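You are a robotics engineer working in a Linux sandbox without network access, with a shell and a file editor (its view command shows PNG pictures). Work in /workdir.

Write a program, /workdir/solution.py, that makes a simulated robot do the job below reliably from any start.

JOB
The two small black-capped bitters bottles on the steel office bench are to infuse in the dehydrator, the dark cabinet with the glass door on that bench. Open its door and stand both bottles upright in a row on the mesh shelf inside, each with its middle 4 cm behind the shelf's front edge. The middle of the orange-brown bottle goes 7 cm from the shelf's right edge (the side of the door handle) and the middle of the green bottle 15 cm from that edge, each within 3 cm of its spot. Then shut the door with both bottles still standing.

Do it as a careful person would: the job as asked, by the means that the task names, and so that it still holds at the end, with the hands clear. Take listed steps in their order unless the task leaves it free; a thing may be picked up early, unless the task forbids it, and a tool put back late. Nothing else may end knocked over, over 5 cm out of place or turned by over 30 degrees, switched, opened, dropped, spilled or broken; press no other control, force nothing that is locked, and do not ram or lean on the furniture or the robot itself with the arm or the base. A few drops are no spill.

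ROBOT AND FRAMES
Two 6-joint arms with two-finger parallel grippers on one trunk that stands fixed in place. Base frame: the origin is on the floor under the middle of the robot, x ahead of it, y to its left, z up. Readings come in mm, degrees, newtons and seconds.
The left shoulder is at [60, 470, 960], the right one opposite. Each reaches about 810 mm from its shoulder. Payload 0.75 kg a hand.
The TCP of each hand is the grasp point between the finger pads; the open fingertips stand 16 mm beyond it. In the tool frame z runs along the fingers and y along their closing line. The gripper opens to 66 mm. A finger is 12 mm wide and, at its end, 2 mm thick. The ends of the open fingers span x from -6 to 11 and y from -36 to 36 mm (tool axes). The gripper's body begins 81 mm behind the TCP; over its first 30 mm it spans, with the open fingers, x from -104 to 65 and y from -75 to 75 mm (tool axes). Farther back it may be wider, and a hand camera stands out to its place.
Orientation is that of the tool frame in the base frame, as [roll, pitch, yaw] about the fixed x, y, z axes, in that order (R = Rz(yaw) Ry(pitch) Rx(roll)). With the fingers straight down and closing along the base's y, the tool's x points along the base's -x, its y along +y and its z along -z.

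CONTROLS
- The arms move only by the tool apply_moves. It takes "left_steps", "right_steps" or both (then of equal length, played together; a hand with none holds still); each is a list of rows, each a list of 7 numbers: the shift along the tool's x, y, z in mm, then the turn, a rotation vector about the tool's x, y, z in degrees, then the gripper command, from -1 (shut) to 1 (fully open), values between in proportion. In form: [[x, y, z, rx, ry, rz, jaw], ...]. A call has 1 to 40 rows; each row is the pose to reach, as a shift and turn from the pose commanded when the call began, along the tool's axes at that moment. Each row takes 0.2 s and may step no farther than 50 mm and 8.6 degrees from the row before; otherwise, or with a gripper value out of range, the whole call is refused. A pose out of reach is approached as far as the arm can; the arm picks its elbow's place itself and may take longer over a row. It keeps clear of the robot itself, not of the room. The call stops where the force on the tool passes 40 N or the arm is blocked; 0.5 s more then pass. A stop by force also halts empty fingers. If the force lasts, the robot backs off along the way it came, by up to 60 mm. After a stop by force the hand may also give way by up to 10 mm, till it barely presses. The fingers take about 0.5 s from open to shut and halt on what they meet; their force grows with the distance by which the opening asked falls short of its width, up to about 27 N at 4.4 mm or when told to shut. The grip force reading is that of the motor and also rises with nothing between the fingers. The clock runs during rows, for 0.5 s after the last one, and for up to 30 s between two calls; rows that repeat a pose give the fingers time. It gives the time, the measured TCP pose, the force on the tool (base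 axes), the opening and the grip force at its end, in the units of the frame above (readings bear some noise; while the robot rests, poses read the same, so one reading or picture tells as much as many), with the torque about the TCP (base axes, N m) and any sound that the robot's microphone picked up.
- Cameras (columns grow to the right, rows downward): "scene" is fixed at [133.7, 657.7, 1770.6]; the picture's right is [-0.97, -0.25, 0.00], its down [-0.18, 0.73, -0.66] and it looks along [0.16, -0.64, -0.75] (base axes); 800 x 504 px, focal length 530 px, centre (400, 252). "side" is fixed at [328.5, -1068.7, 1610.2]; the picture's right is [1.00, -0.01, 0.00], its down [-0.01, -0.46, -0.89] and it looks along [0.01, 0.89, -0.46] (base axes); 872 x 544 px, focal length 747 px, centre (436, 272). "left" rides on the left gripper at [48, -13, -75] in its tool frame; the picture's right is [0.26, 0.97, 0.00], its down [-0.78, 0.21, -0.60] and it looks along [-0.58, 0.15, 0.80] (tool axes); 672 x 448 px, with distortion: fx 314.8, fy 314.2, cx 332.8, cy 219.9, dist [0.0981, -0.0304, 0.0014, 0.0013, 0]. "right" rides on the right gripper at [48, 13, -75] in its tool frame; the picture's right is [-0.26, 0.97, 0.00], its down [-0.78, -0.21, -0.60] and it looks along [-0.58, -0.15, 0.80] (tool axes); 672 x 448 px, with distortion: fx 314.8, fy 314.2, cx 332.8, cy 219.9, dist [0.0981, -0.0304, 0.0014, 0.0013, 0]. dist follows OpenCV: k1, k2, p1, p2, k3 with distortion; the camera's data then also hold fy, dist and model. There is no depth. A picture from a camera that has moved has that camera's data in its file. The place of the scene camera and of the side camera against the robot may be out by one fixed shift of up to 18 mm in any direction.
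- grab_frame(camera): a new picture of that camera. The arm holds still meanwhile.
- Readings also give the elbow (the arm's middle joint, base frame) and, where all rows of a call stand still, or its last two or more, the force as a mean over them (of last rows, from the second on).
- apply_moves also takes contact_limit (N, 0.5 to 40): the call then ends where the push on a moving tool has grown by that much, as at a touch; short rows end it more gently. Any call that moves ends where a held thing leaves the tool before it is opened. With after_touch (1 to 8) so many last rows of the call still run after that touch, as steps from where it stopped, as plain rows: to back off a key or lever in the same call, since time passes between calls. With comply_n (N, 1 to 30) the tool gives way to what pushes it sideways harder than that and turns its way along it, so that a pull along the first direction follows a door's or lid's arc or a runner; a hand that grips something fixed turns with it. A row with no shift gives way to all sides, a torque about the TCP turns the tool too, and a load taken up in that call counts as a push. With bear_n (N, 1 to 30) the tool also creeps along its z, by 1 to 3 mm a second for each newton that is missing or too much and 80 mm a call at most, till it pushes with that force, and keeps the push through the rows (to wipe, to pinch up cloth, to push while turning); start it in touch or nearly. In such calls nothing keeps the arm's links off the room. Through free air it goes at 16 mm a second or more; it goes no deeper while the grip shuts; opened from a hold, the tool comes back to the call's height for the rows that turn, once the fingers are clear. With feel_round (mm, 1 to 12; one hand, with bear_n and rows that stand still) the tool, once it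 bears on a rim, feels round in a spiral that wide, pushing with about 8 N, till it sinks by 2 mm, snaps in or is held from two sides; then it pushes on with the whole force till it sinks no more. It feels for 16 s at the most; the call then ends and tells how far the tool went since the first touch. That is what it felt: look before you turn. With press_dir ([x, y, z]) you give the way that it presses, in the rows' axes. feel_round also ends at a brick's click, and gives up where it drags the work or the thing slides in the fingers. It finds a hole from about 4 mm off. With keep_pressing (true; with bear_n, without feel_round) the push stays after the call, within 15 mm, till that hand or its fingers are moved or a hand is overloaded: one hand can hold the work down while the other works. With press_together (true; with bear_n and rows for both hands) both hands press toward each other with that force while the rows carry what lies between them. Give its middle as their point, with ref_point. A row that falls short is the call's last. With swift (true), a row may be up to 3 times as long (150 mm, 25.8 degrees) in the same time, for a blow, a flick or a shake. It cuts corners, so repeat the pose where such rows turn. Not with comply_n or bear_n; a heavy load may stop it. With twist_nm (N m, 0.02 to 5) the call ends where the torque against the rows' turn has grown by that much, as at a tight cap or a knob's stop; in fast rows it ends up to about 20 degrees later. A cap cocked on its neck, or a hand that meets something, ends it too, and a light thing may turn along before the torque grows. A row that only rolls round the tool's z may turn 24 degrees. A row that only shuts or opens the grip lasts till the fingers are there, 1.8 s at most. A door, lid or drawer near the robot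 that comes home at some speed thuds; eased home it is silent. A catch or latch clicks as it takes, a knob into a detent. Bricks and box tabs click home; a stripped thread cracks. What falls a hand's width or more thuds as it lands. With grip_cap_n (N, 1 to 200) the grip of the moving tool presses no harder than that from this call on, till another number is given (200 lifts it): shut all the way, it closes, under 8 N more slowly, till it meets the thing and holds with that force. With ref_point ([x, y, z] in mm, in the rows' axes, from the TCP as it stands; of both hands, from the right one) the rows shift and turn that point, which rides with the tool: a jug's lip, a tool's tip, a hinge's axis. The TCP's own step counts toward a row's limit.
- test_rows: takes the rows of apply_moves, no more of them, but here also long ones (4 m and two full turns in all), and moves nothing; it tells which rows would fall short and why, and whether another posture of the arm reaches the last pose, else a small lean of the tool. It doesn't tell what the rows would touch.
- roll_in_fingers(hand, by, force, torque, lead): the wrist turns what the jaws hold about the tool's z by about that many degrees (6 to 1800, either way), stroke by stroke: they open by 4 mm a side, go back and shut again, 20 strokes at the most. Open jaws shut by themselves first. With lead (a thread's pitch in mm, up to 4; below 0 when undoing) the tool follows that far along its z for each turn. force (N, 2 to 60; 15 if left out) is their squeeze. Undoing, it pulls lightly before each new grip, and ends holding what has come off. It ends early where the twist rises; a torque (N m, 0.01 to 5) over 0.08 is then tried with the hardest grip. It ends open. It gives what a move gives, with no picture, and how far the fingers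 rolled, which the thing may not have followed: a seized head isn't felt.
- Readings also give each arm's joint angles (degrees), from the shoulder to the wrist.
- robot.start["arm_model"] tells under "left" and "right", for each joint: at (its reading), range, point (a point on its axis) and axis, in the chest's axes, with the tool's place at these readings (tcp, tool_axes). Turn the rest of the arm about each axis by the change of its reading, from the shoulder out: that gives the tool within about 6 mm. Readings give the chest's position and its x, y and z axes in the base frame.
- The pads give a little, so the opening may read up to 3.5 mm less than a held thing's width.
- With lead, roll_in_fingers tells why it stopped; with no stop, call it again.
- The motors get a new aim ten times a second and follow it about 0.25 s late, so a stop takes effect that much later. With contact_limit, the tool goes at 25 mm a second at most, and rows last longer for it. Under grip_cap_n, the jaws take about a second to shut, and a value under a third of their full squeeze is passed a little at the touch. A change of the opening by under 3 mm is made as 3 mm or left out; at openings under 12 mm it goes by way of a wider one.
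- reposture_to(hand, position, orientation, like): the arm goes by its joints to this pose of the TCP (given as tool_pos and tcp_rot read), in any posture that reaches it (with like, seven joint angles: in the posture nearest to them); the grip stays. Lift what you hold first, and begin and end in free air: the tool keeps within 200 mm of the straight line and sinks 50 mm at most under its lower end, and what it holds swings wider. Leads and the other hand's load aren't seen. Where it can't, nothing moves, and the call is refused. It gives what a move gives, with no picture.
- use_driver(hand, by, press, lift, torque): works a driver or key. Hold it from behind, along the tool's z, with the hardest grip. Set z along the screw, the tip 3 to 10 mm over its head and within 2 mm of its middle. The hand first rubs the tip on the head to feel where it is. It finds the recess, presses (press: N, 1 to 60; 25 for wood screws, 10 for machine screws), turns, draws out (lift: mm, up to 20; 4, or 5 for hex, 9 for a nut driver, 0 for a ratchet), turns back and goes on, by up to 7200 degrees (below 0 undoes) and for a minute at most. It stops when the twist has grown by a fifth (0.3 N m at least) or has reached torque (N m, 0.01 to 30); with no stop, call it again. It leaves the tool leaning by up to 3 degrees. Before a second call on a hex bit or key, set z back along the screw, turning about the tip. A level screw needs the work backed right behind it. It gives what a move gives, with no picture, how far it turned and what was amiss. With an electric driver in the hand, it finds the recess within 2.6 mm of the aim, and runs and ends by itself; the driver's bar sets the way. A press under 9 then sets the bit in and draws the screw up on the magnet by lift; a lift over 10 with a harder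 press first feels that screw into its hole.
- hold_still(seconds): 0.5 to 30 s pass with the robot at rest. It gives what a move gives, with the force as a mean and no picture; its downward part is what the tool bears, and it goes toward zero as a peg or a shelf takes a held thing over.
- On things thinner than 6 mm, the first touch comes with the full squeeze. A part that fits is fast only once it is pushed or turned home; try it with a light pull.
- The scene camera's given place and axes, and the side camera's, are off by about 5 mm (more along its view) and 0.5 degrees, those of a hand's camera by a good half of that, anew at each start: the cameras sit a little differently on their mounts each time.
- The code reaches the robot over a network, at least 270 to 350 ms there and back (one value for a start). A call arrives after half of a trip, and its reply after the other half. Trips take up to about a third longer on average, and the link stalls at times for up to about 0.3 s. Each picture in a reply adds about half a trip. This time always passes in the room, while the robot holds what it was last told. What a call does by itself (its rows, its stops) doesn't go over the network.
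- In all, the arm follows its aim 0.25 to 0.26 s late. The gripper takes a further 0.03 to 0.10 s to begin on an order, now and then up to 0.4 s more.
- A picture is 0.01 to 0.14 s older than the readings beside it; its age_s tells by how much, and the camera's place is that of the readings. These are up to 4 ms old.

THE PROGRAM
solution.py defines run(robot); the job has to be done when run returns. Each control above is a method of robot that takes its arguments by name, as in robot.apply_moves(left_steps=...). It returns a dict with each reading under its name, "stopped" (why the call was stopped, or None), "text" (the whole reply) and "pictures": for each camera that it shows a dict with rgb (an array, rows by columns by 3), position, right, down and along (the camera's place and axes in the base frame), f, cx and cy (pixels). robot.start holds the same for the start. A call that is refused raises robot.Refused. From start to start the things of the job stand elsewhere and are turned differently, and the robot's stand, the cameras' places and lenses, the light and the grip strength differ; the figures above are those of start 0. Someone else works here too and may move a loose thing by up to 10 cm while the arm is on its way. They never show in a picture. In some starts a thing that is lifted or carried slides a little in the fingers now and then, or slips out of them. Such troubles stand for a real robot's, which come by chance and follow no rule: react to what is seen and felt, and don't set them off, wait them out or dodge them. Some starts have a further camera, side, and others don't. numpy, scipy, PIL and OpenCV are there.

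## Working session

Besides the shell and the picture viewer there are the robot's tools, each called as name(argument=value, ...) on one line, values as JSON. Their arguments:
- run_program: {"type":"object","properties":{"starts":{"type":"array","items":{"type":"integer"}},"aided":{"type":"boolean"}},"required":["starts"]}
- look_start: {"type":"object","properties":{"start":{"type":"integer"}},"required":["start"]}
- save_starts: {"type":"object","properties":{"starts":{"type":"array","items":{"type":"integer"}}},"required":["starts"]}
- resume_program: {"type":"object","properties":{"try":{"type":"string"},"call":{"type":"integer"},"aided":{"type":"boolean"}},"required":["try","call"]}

Start 0 reads:
clock: 0.0
left_tool_pos: [300.3, 469.7, 1157.5]
left_tcp_rot: [179.9, -0.5, -179.9]
left_force: [0.1, -1.1, 0.9]
left_ft_torque: [0.0, -0.07, 0.03]
left_grip_width: 65.9
left_gripper_force: 0.0
left_joint angles: [0.1, -19.2, 0.0, 90.9, -0.1, 108.9, 0.1]
left_elbow: [18.0, 470.0, 1263.0]
right_tool_pos: [298.7, -191.3, 1156.2]
right_tcp_rot: [-179.5, -0.3, -180.0]
right_force: [-0.6, -0.3, -1.2]
right_ft_torque: [0.12, -0.03, -0.02]
right_grip_width: 65.9
right_gripper_force: 0.1
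right_joint angles: [49.5, 5.3, 0.0, 64.7, -0.1, 110.6, 49.4]
right_elbow: [116.0, -404.1, 1252.9]
chest position: [0.0, -0.1, 960.0]
chest axes: [[1.0, 0.0, 0.0], [0.0, 1.0, 0.0], [0.0, 0.0, 1.0]]
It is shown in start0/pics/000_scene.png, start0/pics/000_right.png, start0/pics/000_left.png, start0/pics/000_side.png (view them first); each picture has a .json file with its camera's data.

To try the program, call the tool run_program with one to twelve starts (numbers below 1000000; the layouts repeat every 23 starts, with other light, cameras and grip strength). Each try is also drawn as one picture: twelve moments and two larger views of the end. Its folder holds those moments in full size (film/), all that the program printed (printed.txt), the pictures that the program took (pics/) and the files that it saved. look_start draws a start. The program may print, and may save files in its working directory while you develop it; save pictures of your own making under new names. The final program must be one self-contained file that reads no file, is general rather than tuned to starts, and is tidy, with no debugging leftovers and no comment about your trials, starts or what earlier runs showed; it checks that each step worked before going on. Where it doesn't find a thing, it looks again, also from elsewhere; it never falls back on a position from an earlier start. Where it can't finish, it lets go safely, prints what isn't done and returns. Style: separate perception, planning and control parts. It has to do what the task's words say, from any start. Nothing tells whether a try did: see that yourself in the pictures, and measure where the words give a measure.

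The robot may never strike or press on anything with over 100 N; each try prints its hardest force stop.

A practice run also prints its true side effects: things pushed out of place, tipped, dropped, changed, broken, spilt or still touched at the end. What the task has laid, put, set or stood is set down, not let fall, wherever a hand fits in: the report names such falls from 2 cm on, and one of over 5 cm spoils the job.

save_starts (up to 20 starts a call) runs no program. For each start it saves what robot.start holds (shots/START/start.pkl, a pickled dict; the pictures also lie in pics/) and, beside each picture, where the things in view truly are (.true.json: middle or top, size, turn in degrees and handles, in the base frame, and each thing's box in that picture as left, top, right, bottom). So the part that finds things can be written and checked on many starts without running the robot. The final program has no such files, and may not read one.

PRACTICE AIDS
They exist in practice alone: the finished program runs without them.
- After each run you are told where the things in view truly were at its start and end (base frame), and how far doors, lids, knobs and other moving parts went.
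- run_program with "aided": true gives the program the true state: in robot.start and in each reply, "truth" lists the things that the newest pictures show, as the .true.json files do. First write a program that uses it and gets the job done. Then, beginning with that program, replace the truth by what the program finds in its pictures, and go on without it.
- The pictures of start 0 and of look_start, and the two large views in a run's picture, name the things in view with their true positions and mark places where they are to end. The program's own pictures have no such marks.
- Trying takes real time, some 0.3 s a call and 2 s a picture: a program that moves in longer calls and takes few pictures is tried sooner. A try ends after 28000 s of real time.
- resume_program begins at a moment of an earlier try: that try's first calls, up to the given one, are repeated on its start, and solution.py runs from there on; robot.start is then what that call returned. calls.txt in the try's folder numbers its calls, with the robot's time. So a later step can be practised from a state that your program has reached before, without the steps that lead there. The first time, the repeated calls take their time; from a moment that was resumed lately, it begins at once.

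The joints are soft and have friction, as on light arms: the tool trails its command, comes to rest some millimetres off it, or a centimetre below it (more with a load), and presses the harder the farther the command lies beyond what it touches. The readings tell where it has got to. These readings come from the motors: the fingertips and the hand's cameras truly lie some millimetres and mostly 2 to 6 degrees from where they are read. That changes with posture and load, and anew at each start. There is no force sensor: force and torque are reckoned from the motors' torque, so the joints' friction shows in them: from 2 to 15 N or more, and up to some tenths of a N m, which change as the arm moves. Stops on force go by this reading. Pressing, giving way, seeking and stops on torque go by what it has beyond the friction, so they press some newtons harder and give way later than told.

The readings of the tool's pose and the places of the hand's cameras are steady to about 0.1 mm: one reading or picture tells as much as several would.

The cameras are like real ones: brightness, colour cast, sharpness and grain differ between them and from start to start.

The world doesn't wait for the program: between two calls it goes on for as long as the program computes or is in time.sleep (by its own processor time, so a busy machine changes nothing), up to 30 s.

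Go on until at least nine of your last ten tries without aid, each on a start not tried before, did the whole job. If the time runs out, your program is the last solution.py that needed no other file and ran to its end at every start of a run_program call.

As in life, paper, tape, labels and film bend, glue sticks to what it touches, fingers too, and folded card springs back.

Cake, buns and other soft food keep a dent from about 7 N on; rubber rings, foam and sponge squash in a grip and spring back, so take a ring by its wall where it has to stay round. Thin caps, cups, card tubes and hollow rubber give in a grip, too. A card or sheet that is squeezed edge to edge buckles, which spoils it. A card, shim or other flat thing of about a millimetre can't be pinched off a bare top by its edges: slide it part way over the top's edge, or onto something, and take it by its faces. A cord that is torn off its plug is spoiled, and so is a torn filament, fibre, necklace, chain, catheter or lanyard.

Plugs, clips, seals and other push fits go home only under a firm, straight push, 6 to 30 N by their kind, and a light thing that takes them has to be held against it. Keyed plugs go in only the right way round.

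```bash
cd /workdir; ls -laR . | head -50; for f in start0/pics/*.json; do echo $f; cat $f; echo; done; python -V; nproc; free -g
```

```text
.:
total 16
drwxr-xr-x  4 agent agent 4096 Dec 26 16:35 .
drwxr-xr-x 22 root  root  4096 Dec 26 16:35 ..
drwxr-xr-x  2 agent agent 4096 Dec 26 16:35 pics
drwxr-xr-x  3 agent agent 4096 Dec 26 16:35 start0

./pics:
total 8
drwxr-xr-x 2 agent agent 4096 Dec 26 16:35 .
drwxr-xr-x 4 agent agent 4096 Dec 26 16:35 ..

./start0:
total 12
drwxr-xr-x 3 agent agent 4096 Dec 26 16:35 .
drwxr-xr-x 4 agent agent 4096 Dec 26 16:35 ..
drwxr-xr-x 2 agent agent 4096 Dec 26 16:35 pics

./start0/pics:
total 2036
drwxr-xr-x 2 agent agent   4096 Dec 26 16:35 .
drwxr-xr-x 3 agent agent   4096 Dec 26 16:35 ..
-rw-r--r-- 1 agent agent    272 Jan  1  1970 000_left.json
-rw-r--r-- 1 agent agent 385662 Jan  1  1970 000_left.png
-rw-r--r-- 1 agent agent    275 Jan  1  1970 000_right.json
-rw-r--r-- 1 agent agent 424319 Jan  1  1970 000_right.png
-rw-r--r-- 1 agent agent    197 Jan  1  1970 000_scene.json
-rw-r--r-- 1 agent agent 553730 Jan  1  1970 000_scene.png
-rw-r--r-- 1 agent agent    196 Jan  1  1970 000_side.json
-rw-r--r-- 1 agent agent 685663 Jan  1  1970 000_side.png
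start0/pics/000_left.json
{"position": [253.2, 457.3, 1231.4], "right": [-0.2572, 0.9663, 0.0018], "down": [0.78, 0.2065, 0.5908], "along": [0.5705, 0.1534, -0.8069], "f": 314.8, "cx": 332.8, "cy": 219.9, "fy": 314.2, "dist": [0.0981, -0.0304, 0.0014, 0.0013, 0], "model": "radial", "age_s": 0.032}
start0/pics/000_right.json
{"position": [251.3, -179.2, 1231.5], "right": [0.2555, 0.9667, -0.0099], "down": [0.7777, -0.1994, 0.5962], "along": [0.5744, -0.16, -0.8028], "f": 314.8, "cx": 332.8, "cy": 219.9, "fy": 314.2, "dist": [0.0981, -0.0304, 0.0014, 0.0013, 0], "model": "radial", "age_s": 0.028}
start0/pics/000_scene.json
{"position": [133.7, 657.7, 1770.6], "right": [-0.9695, -0.2451, 0.0], "down": [-0.1842, 0.7284, -0.6599], "along": [0.1618, -0.6398, -0.7514], "f": 530.2, "cx": 400.0, "cy": 252.0, "age_s": 0.062}
start0/pics/000_side.json
{"position": [328.5, -1068.7, 1610.2], "right": [0.9999, -0.0122, 0.0], "down": [-0.0056, -0.4597, -0.888], "along": [0.0108, 0.888, -0.4598], "f": 747.3, "cx": 436.0, "cy": 272.0, "age_s": 0.041}
Python 3.13.15
2
               total        used        free      shared  buff/cache   available
Mem:               3           0           3           0           0           3
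Swap:              0           0           0
```

View /workdir/start0/pics/000_scene.png

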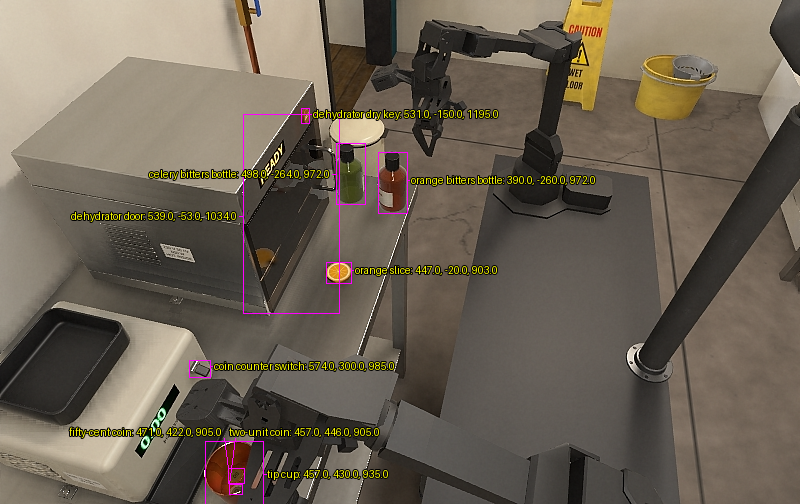

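View /workdir/start0/pics/000_side.png

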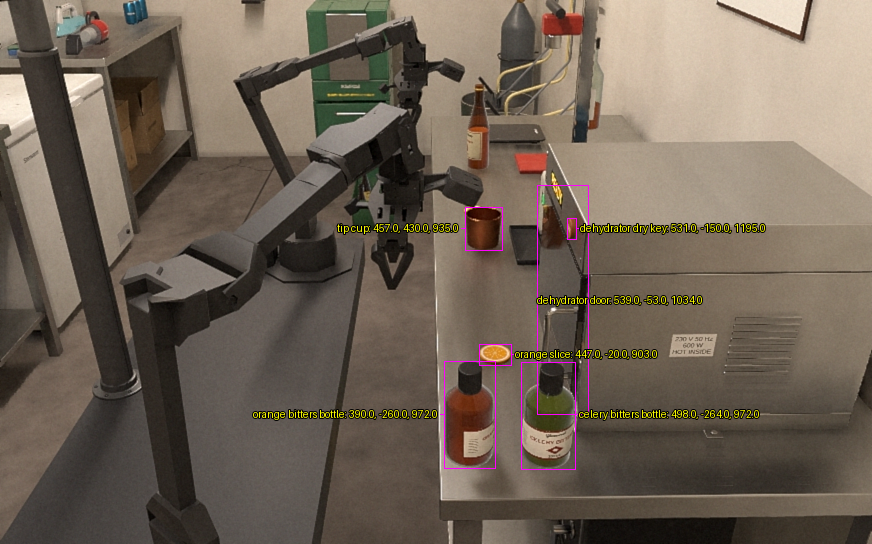

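View /workdir/start0/pics/000_left.png

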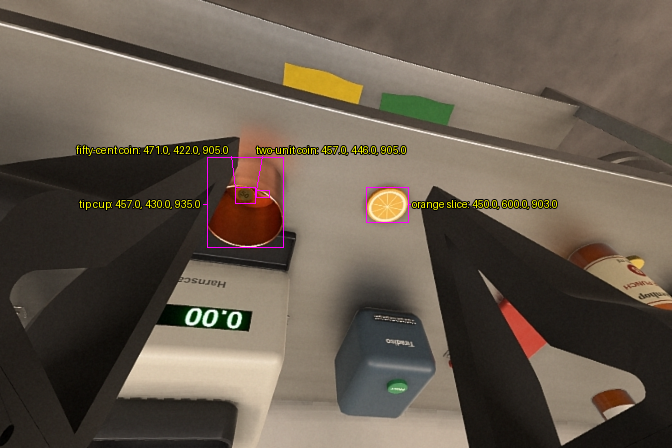

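View /workdir/start0/pics/000_right.png

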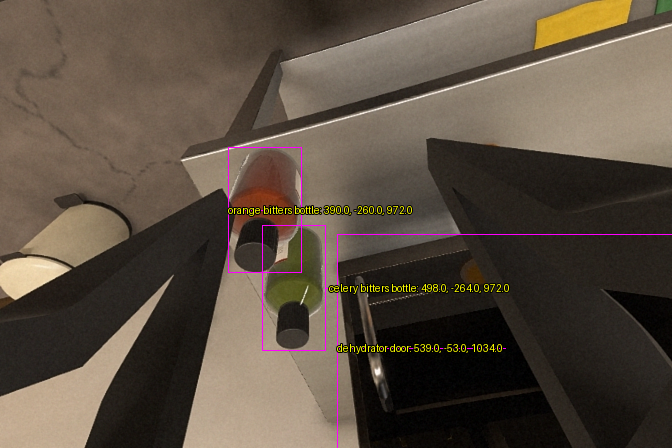

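save_starts(starts=[0,1,2,3,4,5,6,7,8,9,10,11,12,13,14,15,16,17,18,19])

```text
shots/0: start.pkl, pics/000_scene.true.json, pics/000_right.true.json, pics/000_left.true.json, pics/000_side.true.json
shots/1: start.pkl, pics/000_scene.true.json, pics/000_right.true.json, pics/000_left.true.json, pics/000_side.true.json
shots/2: start.pkl, pics/000_scene.true.json, pics/000_right.true.json, pics/000_left.true.json, pics/000_side.true.json
shots/3: start.pkl, pics/000_scene.true.json, pics/000_right.true.json, pics/000_left.true.json, pics/000_side.true.json
shots/4: start.pkl, pics/000_scene.true.json, pics/000_right.true.json, pics/000_left.true.json, pics/000_side.true.json
shots/5: start.pkl, pics/000_scene.true.json, pics/000_right.true.json, pics/000_left.true.json, pics/000_side.true.json
shots/6: start.pkl, pics/000_scene.true.json, pics/000_right.true.json, pics/000_left.true.json, pics/000_side.true.json
shots/7: start.pkl, pics/000_scene.true.json, pics/000_right.true.json, pics/000_left.true.json, pics/000_side.true.json
shots/8: start.pkl, pics/000_scene.true.json, pics/000_right.true.json, pics/000_left.true.json, pics/000_side.true.json
shots/9: start.pkl, pics/000_scene.true.json, pics/000_right.true.json, pics/000_left.true.json, pics/000_side.true.json
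shots/10: start.pkl, pics/000_scene.true.json, pics/000_right.true.json, pics/000_left.true.json, pics/000_side.true.json
shots/11: start.pkl, pics/000_scene.true.json, pics/000_right.true.json, pics/000_left.true.json, pics/000_side.true.json
shots/12: start.pkl, pics/000_scene.true.json, pics/000_right.true.json, pics/000_left.true.json, pics/000_side.true.json
shots/13: start.pkl, pics/000_scene.true.json, pics/000_right.true.json, pics/000_left.true.json, pics/000_side.true.json
shots/14: start.pkl, pics/000_scene.true.json, pics/000_right.true.json, pics/000_left.true.json, pics/000_side.true.json
shots/15: start.pkl, pics/000_scene.true.json, pics/000_right.true.json, pics/000_left.true.json, pics/000_side.true.json
shots/16: start.pkl, pics/000_scene.true.json, pics/000_right.true.json, pics/000_left.true.json, pics/000_side.true.json
shots/17: start.pkl, pics/000_scene.true.json, pics/000_right.true.json, pics/000_left.true.json, pics/000_side.true.json
shots/18: start.pkl, pics/000_scene.true.json, pics/000_right.true.json, pics/000_left.true.json, pics/000_side.true.json
shots/19: start.pkl, pics/000_scene.true.json, pics/000_right.true.json, pics/000_left.true.json, pics/000_side.true.json
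```

```bash
cd /workdir; ls -R . | head -60; pip list 2>/dev/null
```

```text
.:
pics
shots
start0

./pics:

./shots:
0
1
10
11
12
13
14
15
16
17
18
19
2
3
4
5
6
7
8
9

./shots/0:
pics
start.pkl

./shots/0/pics:
000_left.json
000_left.png
000_left.true.json
000_right.json
000_right.png
000_right.true.json
000_scene.json
000_scene.png
000_scene.true.json
000_side.json
000_side.png
000_side.true.json

./shots/1:
pics
start.pkl

./shots/1/pics:
000_left.json
000_left.png
000_left.true.json
000_right.json
000_right.png
000_right.true.json
000_scene.json
000_scene.png
```

```bash
cd /workdir; cat shots/0/pics/000_scene.true.json; echo; cat shots/0/pics/000_side.true.json; echo; python -c "
import pickle
d=pickle.load(open('shots/0/start.pkl','rb'))
for k,v in d.items():
    if k=='pictures':
        for c,p in v.items(): print(c,{a:(b if a!='rgb' else b.shape) for a,b in p.items()})
    else: print(k,repr(v))
import cv2,scipy,numpy;print(cv2.__version__,scipy.__version__,numpy.__version__)
"; python -c "import matplotlib" ; python -c "import torch"; python -c "import sklearn"; which gcc g++
```

```text
{"time_s": 0.0, "things": [{"name": "dehydrator door", "centre": [539.0, -53.0, 1034.0], "handles": [[501.0, -190.0, 1035.0]], "moves": "turns", "axis": [0.0, 0.0, -1.0], "pivot": [535.0, 116.0, 900.0], "now": 0.0, "shut_open": [0.0, 105.0], "box": [243, 114, 339, 313]}, {"name": "orange bitters bottle", "centre": [390.0, -260.0, 972.0], "size": [68.0, 68.0, 145.0], "yaw": 90.0, "tilt": 0, "foot_top_z": [900.0, 1045.0], "box": [378, 152, 407, 213]}, {"name": "celery bitters bottle", "centre": [498.0, -264.0, 972.0], "size": [68.0, 68.0, 145.0], "yaw": 11.0, "tilt": 0, "foot_top_z": [900.0, 1045.0], "box": [336, 143, 365, 204]}, {"name": "dehydrator dry key", "centre": [531.0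, -150.0, 1195.0], "handles": [[528.0, -150.0, 1195.0]], "moves": "slides", "axis": [1.0, 0.0, 0.0], "now": -0.0, "shut_open": [0.0, 4.0], "box": [301, 108, 309, 123]}, {"name": "tip cup", "centre": [457.0, 430.0, 935.0], "size": [80.0, 80.0, 70.0], "yaw": 170.0, "tilt": 0, "foot_top_z": [900.0, 970.0], "box": [205, 441, 263, 504]}, {"name": "two-unit coin", "centre": [457.0, 446.0, 905.0], "size": [26.0, 26.0, 2.0], "yaw": -137.0, "tilt": 0, "foot_top_z": [904.0, 906.0], "box": [229, 484, 242, 494]}, {"name": "fifty-cent coin", "centre": [471.0, 422.0, 905.0], "size": [24.0, 24.0, 2.0], "yaw": 63.0, "tilt": 0, "foot_top_z": [904.0, 906.0], "box": [228, 468, 244, 483]}, {"name": "orange slice", "centre": [450.0, 600.0, 903.0], "size": [54.0, 54.0, 7.0], "yaw": 90.0, "tilt": 0, "foot_top_z": [900.0, 907.0]}, {"name": "orange slice", "centre": [447.0, -20.0, 903.0], "size": [54.0, 54.0, 7.0], "yaw": -114.0, "tilt": 0, "foot_top_z": [900.0, 907.0], "box": [326, 262, 351, 283]}, {"name": "coin counter switch", "centre": [574.0, 300.0, 985.0], "handles": [[567.0, 300.0, 982.0]], "moves": "turns", "axis": [0.0, 1.0, 0.0], "pivot": [587.0, 300.0, 990.0], "now": -0.0, "shut_open": [0.0, 44.0], "box": [189, 360, 210, 377]}]}
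{"time_s": 0.0, "things": [{"name": "dehydrator door", "centre": [539.0, -53.0, 1034.0], "handles": [[501.0, -190.0, 1035.0]], "moves": "turns", "axis": [0.0, 0.0, -1.0], "pivot": [535.0, 116.0, 900.0], "now": 0.0, "shut_open": [0.0, 105.0], "box": [537, 185, 588, 414]}, {"name": "orange bitters bottle", "centre": [390.0, -260.0, 972.0], "size": [68.0, 68.0, 145.0], "yaw": 90.0, "tilt": 0, "foot_top_z": [900.0, 1045.0], "box": [444, 361, 495, 468]}, {"name": "celery bitters bottle", "centre": [498.0, -264.0, 972.0], "size": [68.0, 68.0, 145.0], "yaw": 11.0, "tilt": 0, "foot_top_z": [900.0, 1045.0], "box": [521, 362, 575, 469]}, {"name": "dehydrator dry key", "centre": [531.0, -150.0, 1195.0], "handles": [[528.0, -150.0, 1195.0]], "moves": "slides", "axis": [1.0, 0.0, 0.0], "now": -0.0, "shut_open": [0.0, 4.0], "box": [567, 218, 576, 239]}, {"name": "tip cup", "centre": [457.0, 430.0, 935.0], "size": [80.0, 80.0, 70.0], "yaw": 170.0, "tilt": 0, "foot_top_z": [900.0, 970.0], "box": [465, 207, 502, 250]}, {"name": "two-unit coin", "centre": [457.0, 446.0, 905.0], "size": [26.0, 26.0, 2.0], "yaw": -137.0, "tilt": 0, "foot_top_z": [904.0, 906.0]}, {"name": "fifty-cent coin", "centre": [471.0, 422.0, 905.0], "size": [24.0, 24.0, 2.0], "yaw": 63.0, "tilt": 0, "foot_top_z": [904.0, 906.0]}, {"name": "orange slice", "centre": [450.0, 600.0, 903.0], "size": [54.0, 54.0, 7.0], "yaw": 90.0, "tilt": 0, "foot_top_z": [900.0, 907.0]}, {"name": "orange slice", "centre": [447.0, -20.0, 903.0], "size": [54.0, 54.0, 7.0], "yaw": -114.0, "tilt": 0, "foot_top_z": [900.0, 907.0], "box": [479, 344, 511, 365]}, {"name": "coin counter switch", "centre": [574.0, 300.0, 985.0], "handles": [[567.0, 300.0, 982.0]], "moves": "turns", "axis": [0.0, 1.0, 0.0], "pivot": [587.0, 300.0, 990.0], "now": -0.0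, "shut_open": [0.0, 44.0]}]}
stopped None
text 'clock: 0.0\nleft_tool_pos: [300.3, 469.7, 1157.5]\nleft_tcp_rot: [179.9, -0.5, -179.9]\nleft_force: [0.1, -1.1, 0.9]\nleft_ft_torque: [0.0, -0.07, 0.03]\nleft_grip_width: 65.9\nleft_gripper_force: 0.0\nleft_joint angles: [0.1, -19.2, 0.0, 90.9, -0.1, 108.9, 0.1]\nleft_elbow: [18.0, 470.0, 1263.0]\nright_tool_pos: [298.7, -191.3, 1156.2]\nright_tcp_rot: [-179.5, -0.3, -180.0]\nright_force: [-0.6, -0.3, -1.2]\nright_ft_torque: [0.12, -0.03, -0.02]\nright_grip_width: 65.9\nright_gripper_force: 0.1\nright_joint angles: [49.5, 5.3, 0.0, 64.7, -0.1, 110.6, 49.4]\nright_elbow: [116.0, -404.1, 1252.9]\nchest position: [0.0, -0.1, 960.0]\nchest axes: [[1.0, 0.0, 0.0], [0.0, 1.0, 0.0], [0.0, 0.0, 1.0]]'
clock 0.0
left_tool_pos [300.3, 469.7, 1157.5]
left_tcp_rot [179.9, -0.5, -179.9]
left_force [0.1, -1.1, 0.9]
left_ft_torque [0.0, -0.07, 0.03]
left_grip_width 65.9
left_gripper_force 0.0
left_joint angles [0.1, -19.2, 0.0, 90.9, -0.1, 108.9, 0.1]
left_elbow [18.0, 470.0, 1263.0]
right_tool_pos [298.7, -191.3, 1156.2]
right_tcp_rot [-179.5, -0.3, -180.0]
right_force [-0.6, -0.3, -1.2]
right_ft_torque [0.12, -0.03, -0.02]
right_grip_width 65.9
right_gripper_force 0.1
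right_joint angles [49.5, 5.3, 0.0, 64.7, -0.1, 110.6, 49.4]
right_elbow [116.0, -404.1, 1252.9]
chest position [0.0, -0.1, 960.0]
chest axes [[1.0, 0.0, 0.0], [0.0, 1.0, 0.0], [0.0, 0.0, 1.0]]
scene {'position': array([ 133.7,  657.7, 1770.6]), 'right': array([-0.9695, -0.2451,  0.    ]), 'down': array([-0.1842,  0.7284, -0.6599]), 'along': array([ 0.1618, -0.6398, -0.7514]), 'f': 530.2, 'cx': 400.0, 'cy': 252.0, 'age_s': 0.062, 'rgb': (504, 800, 3)}
right {'position': array([ 251.3, -179.2, 1231.5]), 'right': array([ 0.2555,  0.9667, -0.0099]), 'down': array([ 0.7777, -0.1994,  0.5962]), 'along': array([ 0.5744, -0.16  , -0.8028]), 'f': 314.8, 'cx': 332.8, 'cy': 219.9, 'fy': 314.2, 'dist': array([ 0.0981, -0.0304,  0.0014,  0.0013,  0.    ]), 'model': 'radial', 'age_s': 0.028, 'rgb': (448, 672, 3)}
left {'position': array([ 253.2,  457.3, 1231.4]), 'right': array([-0.2572,  0.9663,  0.0018]), 'down': array([0.78  , 0.2065, 0.5908]), 'along': array([ 0.5705,  0.1534, -0.8069]), 'f': 314.8, 'cx': 332.8, 'cy': 219.9, 'fy': 314.2, 'dist': array([ 0.0981, -0.0304,  0.0014,  0.0013,  0.    ]), 'model': 'radial', 'age_s': 0.032, 'rgb': (448, 672, 3)}
side {'position': array([  328.5, -1068.7,  1610.2]), 'right': array([ 0.9999, -0.0122,  0.    ]), 'down': array([-0.0056, -0.4597, -0.888 ]), 'along': array([ 0.0108,  0.888 , -0.4598]), 'f': 747.3, 'cx': 436.0, 'cy': 272.0, 'age_s': 0.041, 'rgb': (544, 872, 3)}
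arm_model {'left': {'at': [0.13, -19.2, 0.0, 90.86, -0.06, 108.9, 0.12], 'range': [[-175.0, 175.0], [-104.0, 70.0], [0.0, 0.0], [2.0, 178.0], [-175.0, 175.0], [-105.0, 126.0], [-175.0, 175.0]], 'point': [[60.0, 470.0, -48.1], [60.0, 470.0, 0.0], [60.0, 470.0, 0.0], [17.6, 470.1, 302.9], [207.4, 469.7, 365.8], [302.3, 469.4, 397.3], [301.3, 469.6, 292.5]], 'axis': [[0.0, 0.0, -1.0], [0.0023, 1.0, 0.0], [0.0, 0.0, 0.0], [0.0023, 1.0, 0.0], [-0.9492, 0.0022, -0.3146], [0.002, 1.0, 0.001], [0.0098, -0.001, 1.0]], 'slides': [False, False, False, False, False, False, False], 'tcp': [300.4, 469.6, 197.6], 'tool_axes': [[-1.0, -0.0009, 0.009], [-0.0009, 1.0, 0.001], [-0.009, 0.001, -1.0]]}, 'right': {'at': [49.47, 5.28, 0.0, 64.7, -0.08, 110.59, 49.39], 'range': [[-175.0, 175.0], [-104.0, 70.0], [0.0, 0.0], [2.0, 178.0], [-175.0, 175.0], [-105.0, 126.0], [-175.0, 175.0]], 'point': [[60.0, -470.0, -48.0], [60.0, -470.0, 0.0], [60.0, -470.0, 0.0], [116.5, -404.0, 293.2], [238.6, -261.1, 361.7], [299.7, -189.7, 396.0], [299.1, -190.6, 291.2]], 'axis': [[0.0, 0.0, 1.0], [-0.76, 0.6499, 0.0], [0.0, 0.0, 0.0], [-0.76, 0.6499, 0.0], [0.6106, 0.7141, 0.3424], [-0.7597, 0.6502, -0.0012], [-0.0054, -0.0083, -1.0]], 'slides': [False, False, False, False, False, False, False], 'tcp': [298.6, -191.4, 196.2], 'tool_axes': [[-1.0, 0.0, 0.0047], [0.0, 1.0, -0.0083], [-0.0047, -0.0083, -1.0]]}}
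4.12.0 1.16.1 2.3.5Traceback (most recent call last):
  File "<string>", line 1, in <module>
    import matplotlib
ModuleNotFoundError: No module named 'matplotlib'
Traceback (most recent call last):
  File "<string>", line 1, in <module>
    import torch
ModuleNotFoundError: No module named 'torch'
Traceback (most recent call last):
  File "<string>", line 1, in <module>
    import sklearn
ModuleNotFoundError: No module named 'sklearn'
which: no gcc in (/usr/local/sbin:/usr/local/bin:/usr/sbin:/usr/bin:/sbin:/bin)
which: no g++ in (/usr/local/sbin:/usr/local/bin:/usr/sbin:/usr/bin:/sbin:/bin)
```

save_starts(starts=[20,21,22,23,24,25,26,27,28,29,30,31,32,33,34,35,36,37,38,39])

```text
shots/20: start.pkl, pics/000_scene.true.json, pics/000_right.true.json, pics/000_left.true.json, pics/000_side.true.json
shots/21: start.pkl, pics/000_scene.true.json, pics/000_right.true.json, pics/000_left.true.json, pics/000_side.true.json
shots/22: start.pkl, pics/000_scene.true.json, pics/000_right.true.json, pics/000_left.true.json, pics/000_side.true.json
shots/23: start.pkl, pics/000_scene.true.json, pics/000_right.true.json, pics/000_left.true.json, pics/000_side.true.json
shots/24: start.pkl, pics/000_scene.true.json, pics/000_right.true.json, pics/000_left.true.json, pics/000_side.true.json
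shots/25: start.pkl, pics/000_scene.true.json, pics/000_right.true.json, pics/000_left.true.json, pics/000_side.true.json
shots/26: start.pkl, pics/000_scene.true.json, pics/000_right.true.json, pics/000_left.true.json, pics/000_side.true.json
shots/27: start.pkl, pics/000_scene.true.json, pics/000_right.true.json, pics/000_left.true.json, pics/000_side.true.json
shots/28: start.pkl, pics/000_scene.true.json, pics/000_right.true.json, pics/000_left.true.json, pics/000_side.true.json
shots/29: start.pkl, pics/000_scene.true.json, pics/000_right.true.json, pics/000_left.true.json, pics/000_side.true.json
shots/30: start.pkl, pics/000_scene.true.json, pics/000_right.true.json, pics/000_left.true.json, pics/000_side.true.json
shots/31: start.pkl, pics/000_scene.true.json, pics/000_right.true.json, pics/000_left.true.json, pics/000_side.true.json
shots/32: start.pkl, pics/000_scene.true.json, pics/000_right.true.json, pics/000_left.true.json, pics/000_side.true.json
shots/33: start.pkl, pics/000_scene.true.json, pics/000_right.true.json, pics/000_left.true.json, pics/000_side.true.json
shots/34: start.pkl, pics/000_scene.true.json, pics/000_right.true.json, pics/000_left.true.json, pics/000_side.true.json
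shots/35: start.pkl, pics/000_scene.true.json, pics/000_right.true.json, pics/000_left.true.json, pics/000_side.true.json
shots/36: start.pkl, pics/000_scene.true.json, pics/000_right.true.json, pics/000_left.true.json, pics/000_side.true.json
shots/37: start.pkl, pics/000_scene.true.json, pics/000_right.true.json, pics/000_left.true.json, pics/000_side.true.json
shots/38: start.pkl, pics/000_scene.true.json, pics/000_right.true.json, pics/000_left.true.json, pics/000_side.true.json
shots/39: start.pkl, pics/000_scene.true.json, pics/000_right.true.json, pics/000_left.true.json, pics/000_side.true.json
```

```bash
cd /workdir; cat > summ.py <<'E'
import json,glob,pickle,os,numpy as np
def truth(s):
    T={}
    for f in glob.glob(f'shots/{s}/pics/*.true.json'):
        for t in json.load(open(f))['things']:
            k=t['name']
            if k=='orange slice': k+=str(t['centre'][:2])
            T[k]=t
    return T
if __name__=='__main__':
  for s in range(40):
    d=pickle.load(open(f'shots/{s}/start.pkl','rb'))
    T=truth(s)
    D=T['dehydrator door']
    h=np.array(D['handles'][0]);p=np.array(D['pivot']);c=np.array(D['centre'])
    ang=np.degrees(np.arctan2(*(c-p)[[0,1]]*[1,-1]))
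    o=T['orange bitters bottle'];g=T['celery bitters bottle']
    print(s,'piv',p,'h',h,'yaw%.1f'%ang,'r%.0f'%np.linalg.norm((h-p)[:2]),'O',o['centre'],o['size'],'G',g['centre'],g['size'],list(d['pictures'])[3:],d['right_tool_pos'],[k[12:] for k in T if 'slice' in k], D['now'])
E
python summ.py
```

```text
0 piv [535. 116. 900.] h [ 501. -190. 1035.] yaw1.4 r308 O [390.0, -260.0, 972.0] [68.0, 68.0, 145.0] G [498.0, -264.0, 972.0] [68.0, 68.0, 145.0] ['side'] [298.7, -191.3, 1156.2] ['[450.0, 600.0]', '[447.0, -20.0]'] 0.0
1 piv [485. 116. 900.] h [ 451. -190. 1035.] yaw1.4 r308 O [340.0, -224.0, 972.0] [68.0, 68.0, 145.0] G [458.0, -239.0, 972.0] [68.0, 68.0, 145.0] ['side'] [272.0, -227.4, 1156.8] ['[400.0, 600.0]', '[397.0, -20.0]'] 0.0
2 piv [485. 116. 900.] h [ 451. -190. 1035.] yaw1.4 r308 O [340.0, -259.0, 972.0] [68.0, 68.0, 145.0] G [436.0, -270.0, 972.0] [68.0, 68.0, 145.0] ['side'] [286.8, -208.5, 1156.2] ['[400.0, 600.0]', '[397.0, -20.0]'] 0.0
3 piv [535. 166. 900.] h [ 501. -140. 1035.] yaw1.4 r308 O [381.0, -253.0, 972.0] [68.0, 68.0, 145.0] G [499.0, -218.0, 972.0] [68.0, 68.0, 145.0] ['side'] [285.5, -209.9, 1156.0] ['[450.0, 650.0]', '[447.0, 30.0]'] 0.0
4 piv [485. 116. 900.] h [ 451. -190. 1035.] yaw1.4 r308 O [325.0, -303.0, 972.0] [68.0, 68.0, 145.0] G [432.0, -291.0, 972.0] [68.0, 68.0, 145.0] ['side'] [309.3, -282.2, 1157.2] ['[400.0, 600.0]', '[397.0, -20.0]'] 0.0
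5 piv [535. 166. 900.] h [ 501. -140. 1035.] yaw1.4 r308 O [395.0, -237.0, 972.0] [68.0, 68.0, 145.0] G [510.0, -259.0, 972.0] [68.0, 68.0, 145.0] ['side'] [293.2, -199.5, 1156.5] ['[450.0, 650.0]', '[447.0, 30.0]'] 0.0
6 piv [637. -49. 900.] h [ 397. -241. 1035.] yaw-43.6 r307 O [283.0, -175.0, 972.0] [68.0, 68.0, 145.0] G [357.0, -284.0, 972.0] [68.0, 68.0, 145.0] ['side'] [276.0, -222.2, 1156.0] ['[479.0, -83.0]'] 0.0
7 piv [485. 116. 900.] h [ 451. -190. 1035.] yaw1.4 r308 O [340.0, -266.0, 972.0] [68.0, 68.0, 145.0] G [443.0, -298.0, 972.0] [68.0, 68.0, 145.0] ['side'] [309.2, -282.9, 1155.9] ['[400.0, 600.0]', '[397.0, -20.0]'] 0.0
8 piv [485. 116. 900.] h [ 451. -190. 1035.] yaw1.4 r308 O [335.0, -252.0, 972.0] [68.0, 68.0, 145.0] G [422.0, -284.0, 972.0] [68.0, 68.0, 145.0] ['side'] [297.8, -293.7, 1156.8] ['[400.0, 600.0]', '[397.0, -20.0]'] 0.0
9 piv [535. 166. 900.] h [ 501. -140. 1035.] yaw1.4 r308 O [390.0, -214.0, 972.0] [68.0, 68.0, 145.0] G [480.0, -219.0, 972.0] [68.0, 68.0, 145.0] ['side'] [283.6, -212.0, 1156.6] ['[447.0, 30.0]'] 0.0
10 piv [485.  66. 900.] h [ 451. -240. 1035.] yaw1.4 r308 O [340.0, -313.0, 972.0] [68.0, 68.0, 145.0] G [456.0, -303.0, 972.0] [68.0, 68.0, 145.0] ['side'] [292.8, -299.3, 1157.2] ['[400.0, 550.0]', '[397.0, -70.0]'] 0.0
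11 piv [485. 116. 900.] h [ 451. -190. 1035.] yaw1.4 r308 O [327.0, -262.0, 972.0] [68.0, 68.0, 145.0] G [416.0, -251.0, 972.0] [68.0, 68.0, 145.0] ['side'] [273.0, -225.7, 1156.4] ['[400.0, 600.0]', '[397.0, -20.0]'] 0.0
12 piv [485. 116. 900.] h [ 451. -190. 1035.] yaw1.4 r308 O [340.0, -276.0, 972.0] [68.0, 68.0, 145.0] G [469.0, -291.0, 972.0] [68.0, 68.0, 145.0] ['side'] [303.1, -289.1, 1156.7] ['[400.0, 600.0]', '[397.0, -20.0]'] 0.0
13 piv [485. 316. 900.] h [ 451.   10. 1035.] yaw1.4 r308 O [332.0, -49.0, 972.0] [68.0, 68.0, 145.0] G [448.0, -55.0, 972.0] [68.0, 68.0, 145.0] ['side'] [300.6, -469.6, 1158.1] ['[397.0, 180.0]'] 0.0
14 piv [535. 166. 900.] h [ 501. -140. 1035.] yaw1.4 r308 O [374.0, -174.0, 972.0] [68.0, 68.0, 145.0] G [480.0, -198.0, 972.0] [68.0, 68.0, 145.0] ['side'] [302.4, -184.6, 1156.2] ['[450.0, 650.0]', '[447.0, 30.0]'] 0.0
15 piv [535. 116. 900.] h [ 501. -190. 1035.] yaw1.4 r308 O [396.0, -228.0, 972.0] [68.0, 68.0, 145.0] G [483.0, -259.0, 972.0] [68.0, 68.0, 145.0] ['side'] [273.8, -225.2, 1156.6] ['[450.0, 600.0]', '[447.0, -20.0]'] 0.0
16 piv [535. 166. 900.] h [ 501. -140. 1035.] yaw1.4 r308 O [379.0, -220.0, 972.0] [68.0, 68.0, 145.0] G [473.0, -244.0, 972.0] [68.0, 68.0, 145.0] ['side'] [289.4, -205.0, 1155.9] ['[450.0, 650.0]', '[447.0, 30.0]'] 0.0
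17 piv [535. 166. 900.] h [ 501. -140. 1035.] yaw1.4 r308 O [390.0, -218.0, 972.0] [68.0, 68.0, 145.0] G [480.0, -223.0, 972.0] [68.0, 68.0, 145.0] ['side'] [282.6, -213.7, 1156.3] ['[447.0, 30.0]'] 0.0
18 piv [535.  66. 900.] h [ 501. -240. 1035.] yaw1.4 r308 O [390.0, -331.0, 972.0] [68.0, 68.0, 145.0] G [504.0, -314.0, 972.0] [68.0, 68.0, 145.0] ['side'] [310.7, -280.2, 1156.2] ['[450.0, 550.0]', '[447.0, -70.0]'] 0.0
19 piv [485. 116. 900.] h [ 451. -190. 1035.] yaw1.4 r308 O [340.0, -229.0, 972.0] [68.0, 68.0, 145.0] G [437.0, -260.0, 972.0] [68.0, 68.0, 145.0] ['side'] [292.8, -199.7, 1155.8] ['[400.0, 600.0]', '[397.0, -20.0]'] 0.0
20 piv [535. 166. 900.] h [ 501. -140. 1035.] yaw1.4 r308 O [390.0, -199.0, 972.0] [68.0, 68.0, 145.0] G [482.0, -232.0, 972.0] [68.0, 68.0, 145.0] ['side'] [255.2, -138.5, 1156.9] ['[450.0, 650.0]', '[447.0, 30.0]'] 0.0
21 piv [485. 116. 900.] h [ 451. -190. 1035.] yaw1.4 r308 O [346.0, -275.0, 972.0] [68.0, 68.0, 145.0] G [430.0, -261.0, 972.0] [68.0, 68.0, 145.0] ['side'] [291.9, -201.3, 1156.0] ['[400.0, 600.0]', '[397.0, -20.0]'] 0.0
22 piv [485. 116. 900.] h [ 451. -190. 1035.] yaw1.4 r308 O [340.0, -280.0, 972.0] [68.0, 68.0, 145.0] G [430.0, -285.0, 972.0] [68.0, 68.0, 145.0] ['side'] [266.7, -233.5, 1157.2] ['[400.0, 600.0]', '[397.0, -20.0]'] 0.0
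23 piv [535. 116. 900.] h [ 501. -190. 1035.] yaw1.4 r308 O [390.0, -260.0, 972.0] [68.0, 68.0, 145.0] G [498.0, -264.0, 972.0] [68.0, 68.0, 145.0] ['side'] [297.7, -192.7, 1156.3] ['[450.0, 600.0]', '[447.0, -20.0]'] 0.0
24 piv [485. 116. 900.] h [ 451. -190. 1035.] yaw1.4 r308 O [340.0, -224.0, 972.0] [68.0, 68.0, 145.0] G [458.0, -239.0, 972.0] [68.0, 68.0, 145.0] ['side'] [289.6, -204.4, 1156.6] ['[400.0, 600.0]', '[397.0, -20.0]'] 0.0
25 piv [485. 116. 900.] h [ 451. -190. 1035.] yaw1.4 r308 O [340.0, -259.0, 972.0] [68.0, 68.0, 145.0] G [436.0, -270.0, 972.0] [68.0, 68.0, 145.0] ['side'] [294.1, -198.2, 1155.6] ['[400.0, 600.0]', '[397.0, -20.0]'] 0.0
26 piv [535. 166. 900.] h [ 501. -140. 1035.] yaw1.4 r308 O [381.0, -253.0, 972.0] [68.0, 68.0, 145.0] G [499.0, -218.0, 972.0] [68.0, 68.0, 145.0] ['side'] [300.0, -189.1, 1180.7] ['[450.0, 650.0]', '[447.0, 30.0]'] 0.0
27 piv [485. 116. 900.] h [ 451. -190. 1035.] yaw1.4 r308 O [325.0, -303.0, 972.0] [68.0, 68.0, 145.0] G [432.0, -291.0, 972.0] [68.0, 68.0, 145.0] ['side'] [281.9, -215.0, 1156.7] ['[400.0, 600.0]', '[397.0, -20.0]'] 0.0
28 piv [535. 166. 900.] h [ 501. -140. 1035.] yaw1.4 r308 O [395.0, -237.0, 972.0] [68.0, 68.0, 145.0] G [510.0, -259.0, 972.0] [68.0, 68.0, 145.0] ['side'] [310.2, -171.3, 1156.1] ['[450.0, 650.0]', '[447.0, 30.0]'] 0.0
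29 piv [637. -49. 900.] h [ 397. -241. 1035.] yaw-43.6 r307 O [283.0, -175.0, 972.0] [68.0, 68.0, 145.0] G [357.0, -284.0, 972.0] [68.0, 68.0, 145.0] ['side'] [271.2, -228.1, 1156.1] ['[479.0, -83.0]'] 0.0
30 piv [485. 116. 900.] h [ 451. -190. 1035.] yaw1.4 r308 O [340.0, -266.0, 972.0] [68.0, 68.0, 145.0] G [443.0, -298.0, 972.0] [68.0, 68.0, 145.0] ['side'] [304.8, -287.2, 1156.2] ['[400.0, 600.0]', '[397.0, -20.0]'] 0.0
31 piv [485. 116. 900.] h [ 451. -190. 1035.] yaw1.4 r308 O [335.0, -252.0, 972.0] [68.0, 68.0, 145.0] G [422.0, -284.0, 972.0] [68.0, 68.0, 145.0] ['side'] [268.3, -231.8, 1156.8] ['[400.0, 600.0]', '[397.0, -20.0]'] 0.0
32 piv [535. 166. 900.] h [ 501. -140. 1035.] yaw1.4 r308 O [390.0, -214.0, 972.0] [68.0, 68.0, 145.0] G [480.0, -219.0, 972.0] [68.0, 68.0, 145.0] ['side'] [300.7, -187.5, 1156.2] ['[447.0, 30.0]'] 0.0
33 piv [485.  66. 900.] h [ 451. -240. 1035.] yaw1.4 r308 O [340.0, -313.0, 972.0] [68.0, 68.0, 145.0] G [456.0, -303.0, 972.0] [68.0, 68.0, 145.0] ['side'] [268.0, -232.1, 1157.1] ['[400.0, 550.0]', '[397.0, -70.0]'] 0.0
34 piv [485. 116. 900.] h [ 451. -190. 1035.] yaw1.4 r308 O [327.0, -262.0, 972.0] [68.0, 68.0, 145.0] G [416.0, -251.0, 972.0] [68.0, 68.0, 145.0] ['side'] [292.5, -200.1, 1156.4] ['[400.0, 600.0]', '[397.0, -20.0]'] 0.0
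35 piv [485. 116. 900.] h [ 451. -190. 1035.] yaw1.4 r308 O [340.0, -276.0, 972.0] [68.0, 68.0, 145.0] G [469.0, -291.0, 972.0] [68.0, 68.0, 145.0] ['side'] [308.3, -283.5, 1156.7] ['[400.0, 600.0]', '[397.0, -20.0]'] 0.0
36 piv [485. 316. 900.] h [ 451.   10. 1035.] yaw1.4 r308 O [332.0, -49.0, 972.0] [68.0, 68.0, 145.0] G [448.0, -55.0, 972.0] [68.0, 68.0, 145.0] ['side'] [300.7, -469.7, 1158.2] ['[397.0, 180.0]'] 0.0
37 piv [535. 166. 900.] h [ 501. -140. 1035.] yaw1.4 r308 O [374.0, -174.0, 972.0] [68.0, 68.0, 145.0] G [480.0, -198.0, 972.0] [68.0, 68.0, 145.0] ['side'] [299.4, -189.8, 1156.6] ['[450.0, 650.0]', '[447.0, 30.0]'] 0.0
38 piv [535. 116. 900.] h [ 501. -190. 1035.] yaw1.4 r308 O [396.0, -228.0, 972.0] [68.0, 68.0, 145.0] G [483.0, -259.0, 972.0] [68.0, 68.0, 145.0] ['side'] [279.0, -218.6, 1156.4] ['[450.0, 600.0]', '[447.0, -20.0]'] 0.0
39 piv [535. 166. 900.] h [ 501. -140. 1035.] yaw1.4 r308 O [379.0, -220.0, 972.0] [68.0, 68.0, 145.0] G [473.0, -244.0, 972.0] [68.0, 68.0, 145.0] ['side'] [257.6, -134.0, 1155.6] ['[450.0, 650.0]', '[447.0, 30.0]'] 0.0
```

```bash
cd /workdir; mkdir -p v; cat > mont.py <<'E'
import cv2,numpy as np,sys
def montage(imgs,cols,out,scale=1.0,labels=None):
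    h=max(i.shape[0] for i in imgs);w=max(i.shape[1] for i in imgs)
    rows=(len(imgs)+cols-1)//cols
    M=np.zeros((rows*h,cols*w,3),np.uint8)
    for k,i in enumerate(imgs):
        i=i.copy()
        if labels: cv2.putText(i,str(labels[k]),(5,25),0,0.8,(0,255,255),2)
        M[k//cols*h:k//cols*h+i.shape[0],k%cols*w:k%cols*w+i.shape[1]]=i
    if scale!=1: M=cv2.resize(M,None,fx=scale,fy=scale,interpolation=cv2.INTER_AREA if scale<1 else cv2.INTER_CUBIC)
    cv2.imwrite(out,M)
E
python -c "
from mont import *
for cam in ['scene','side','right']:
  S=[1,3,6,9,13,18,20,29,36]
  montage([cv2.imread(f'shots/{s}/pics/000_{cam}.png') for s in S],3,f'v/m_{cam}.png',0.75,S)
"
```

```text
(no output)
```

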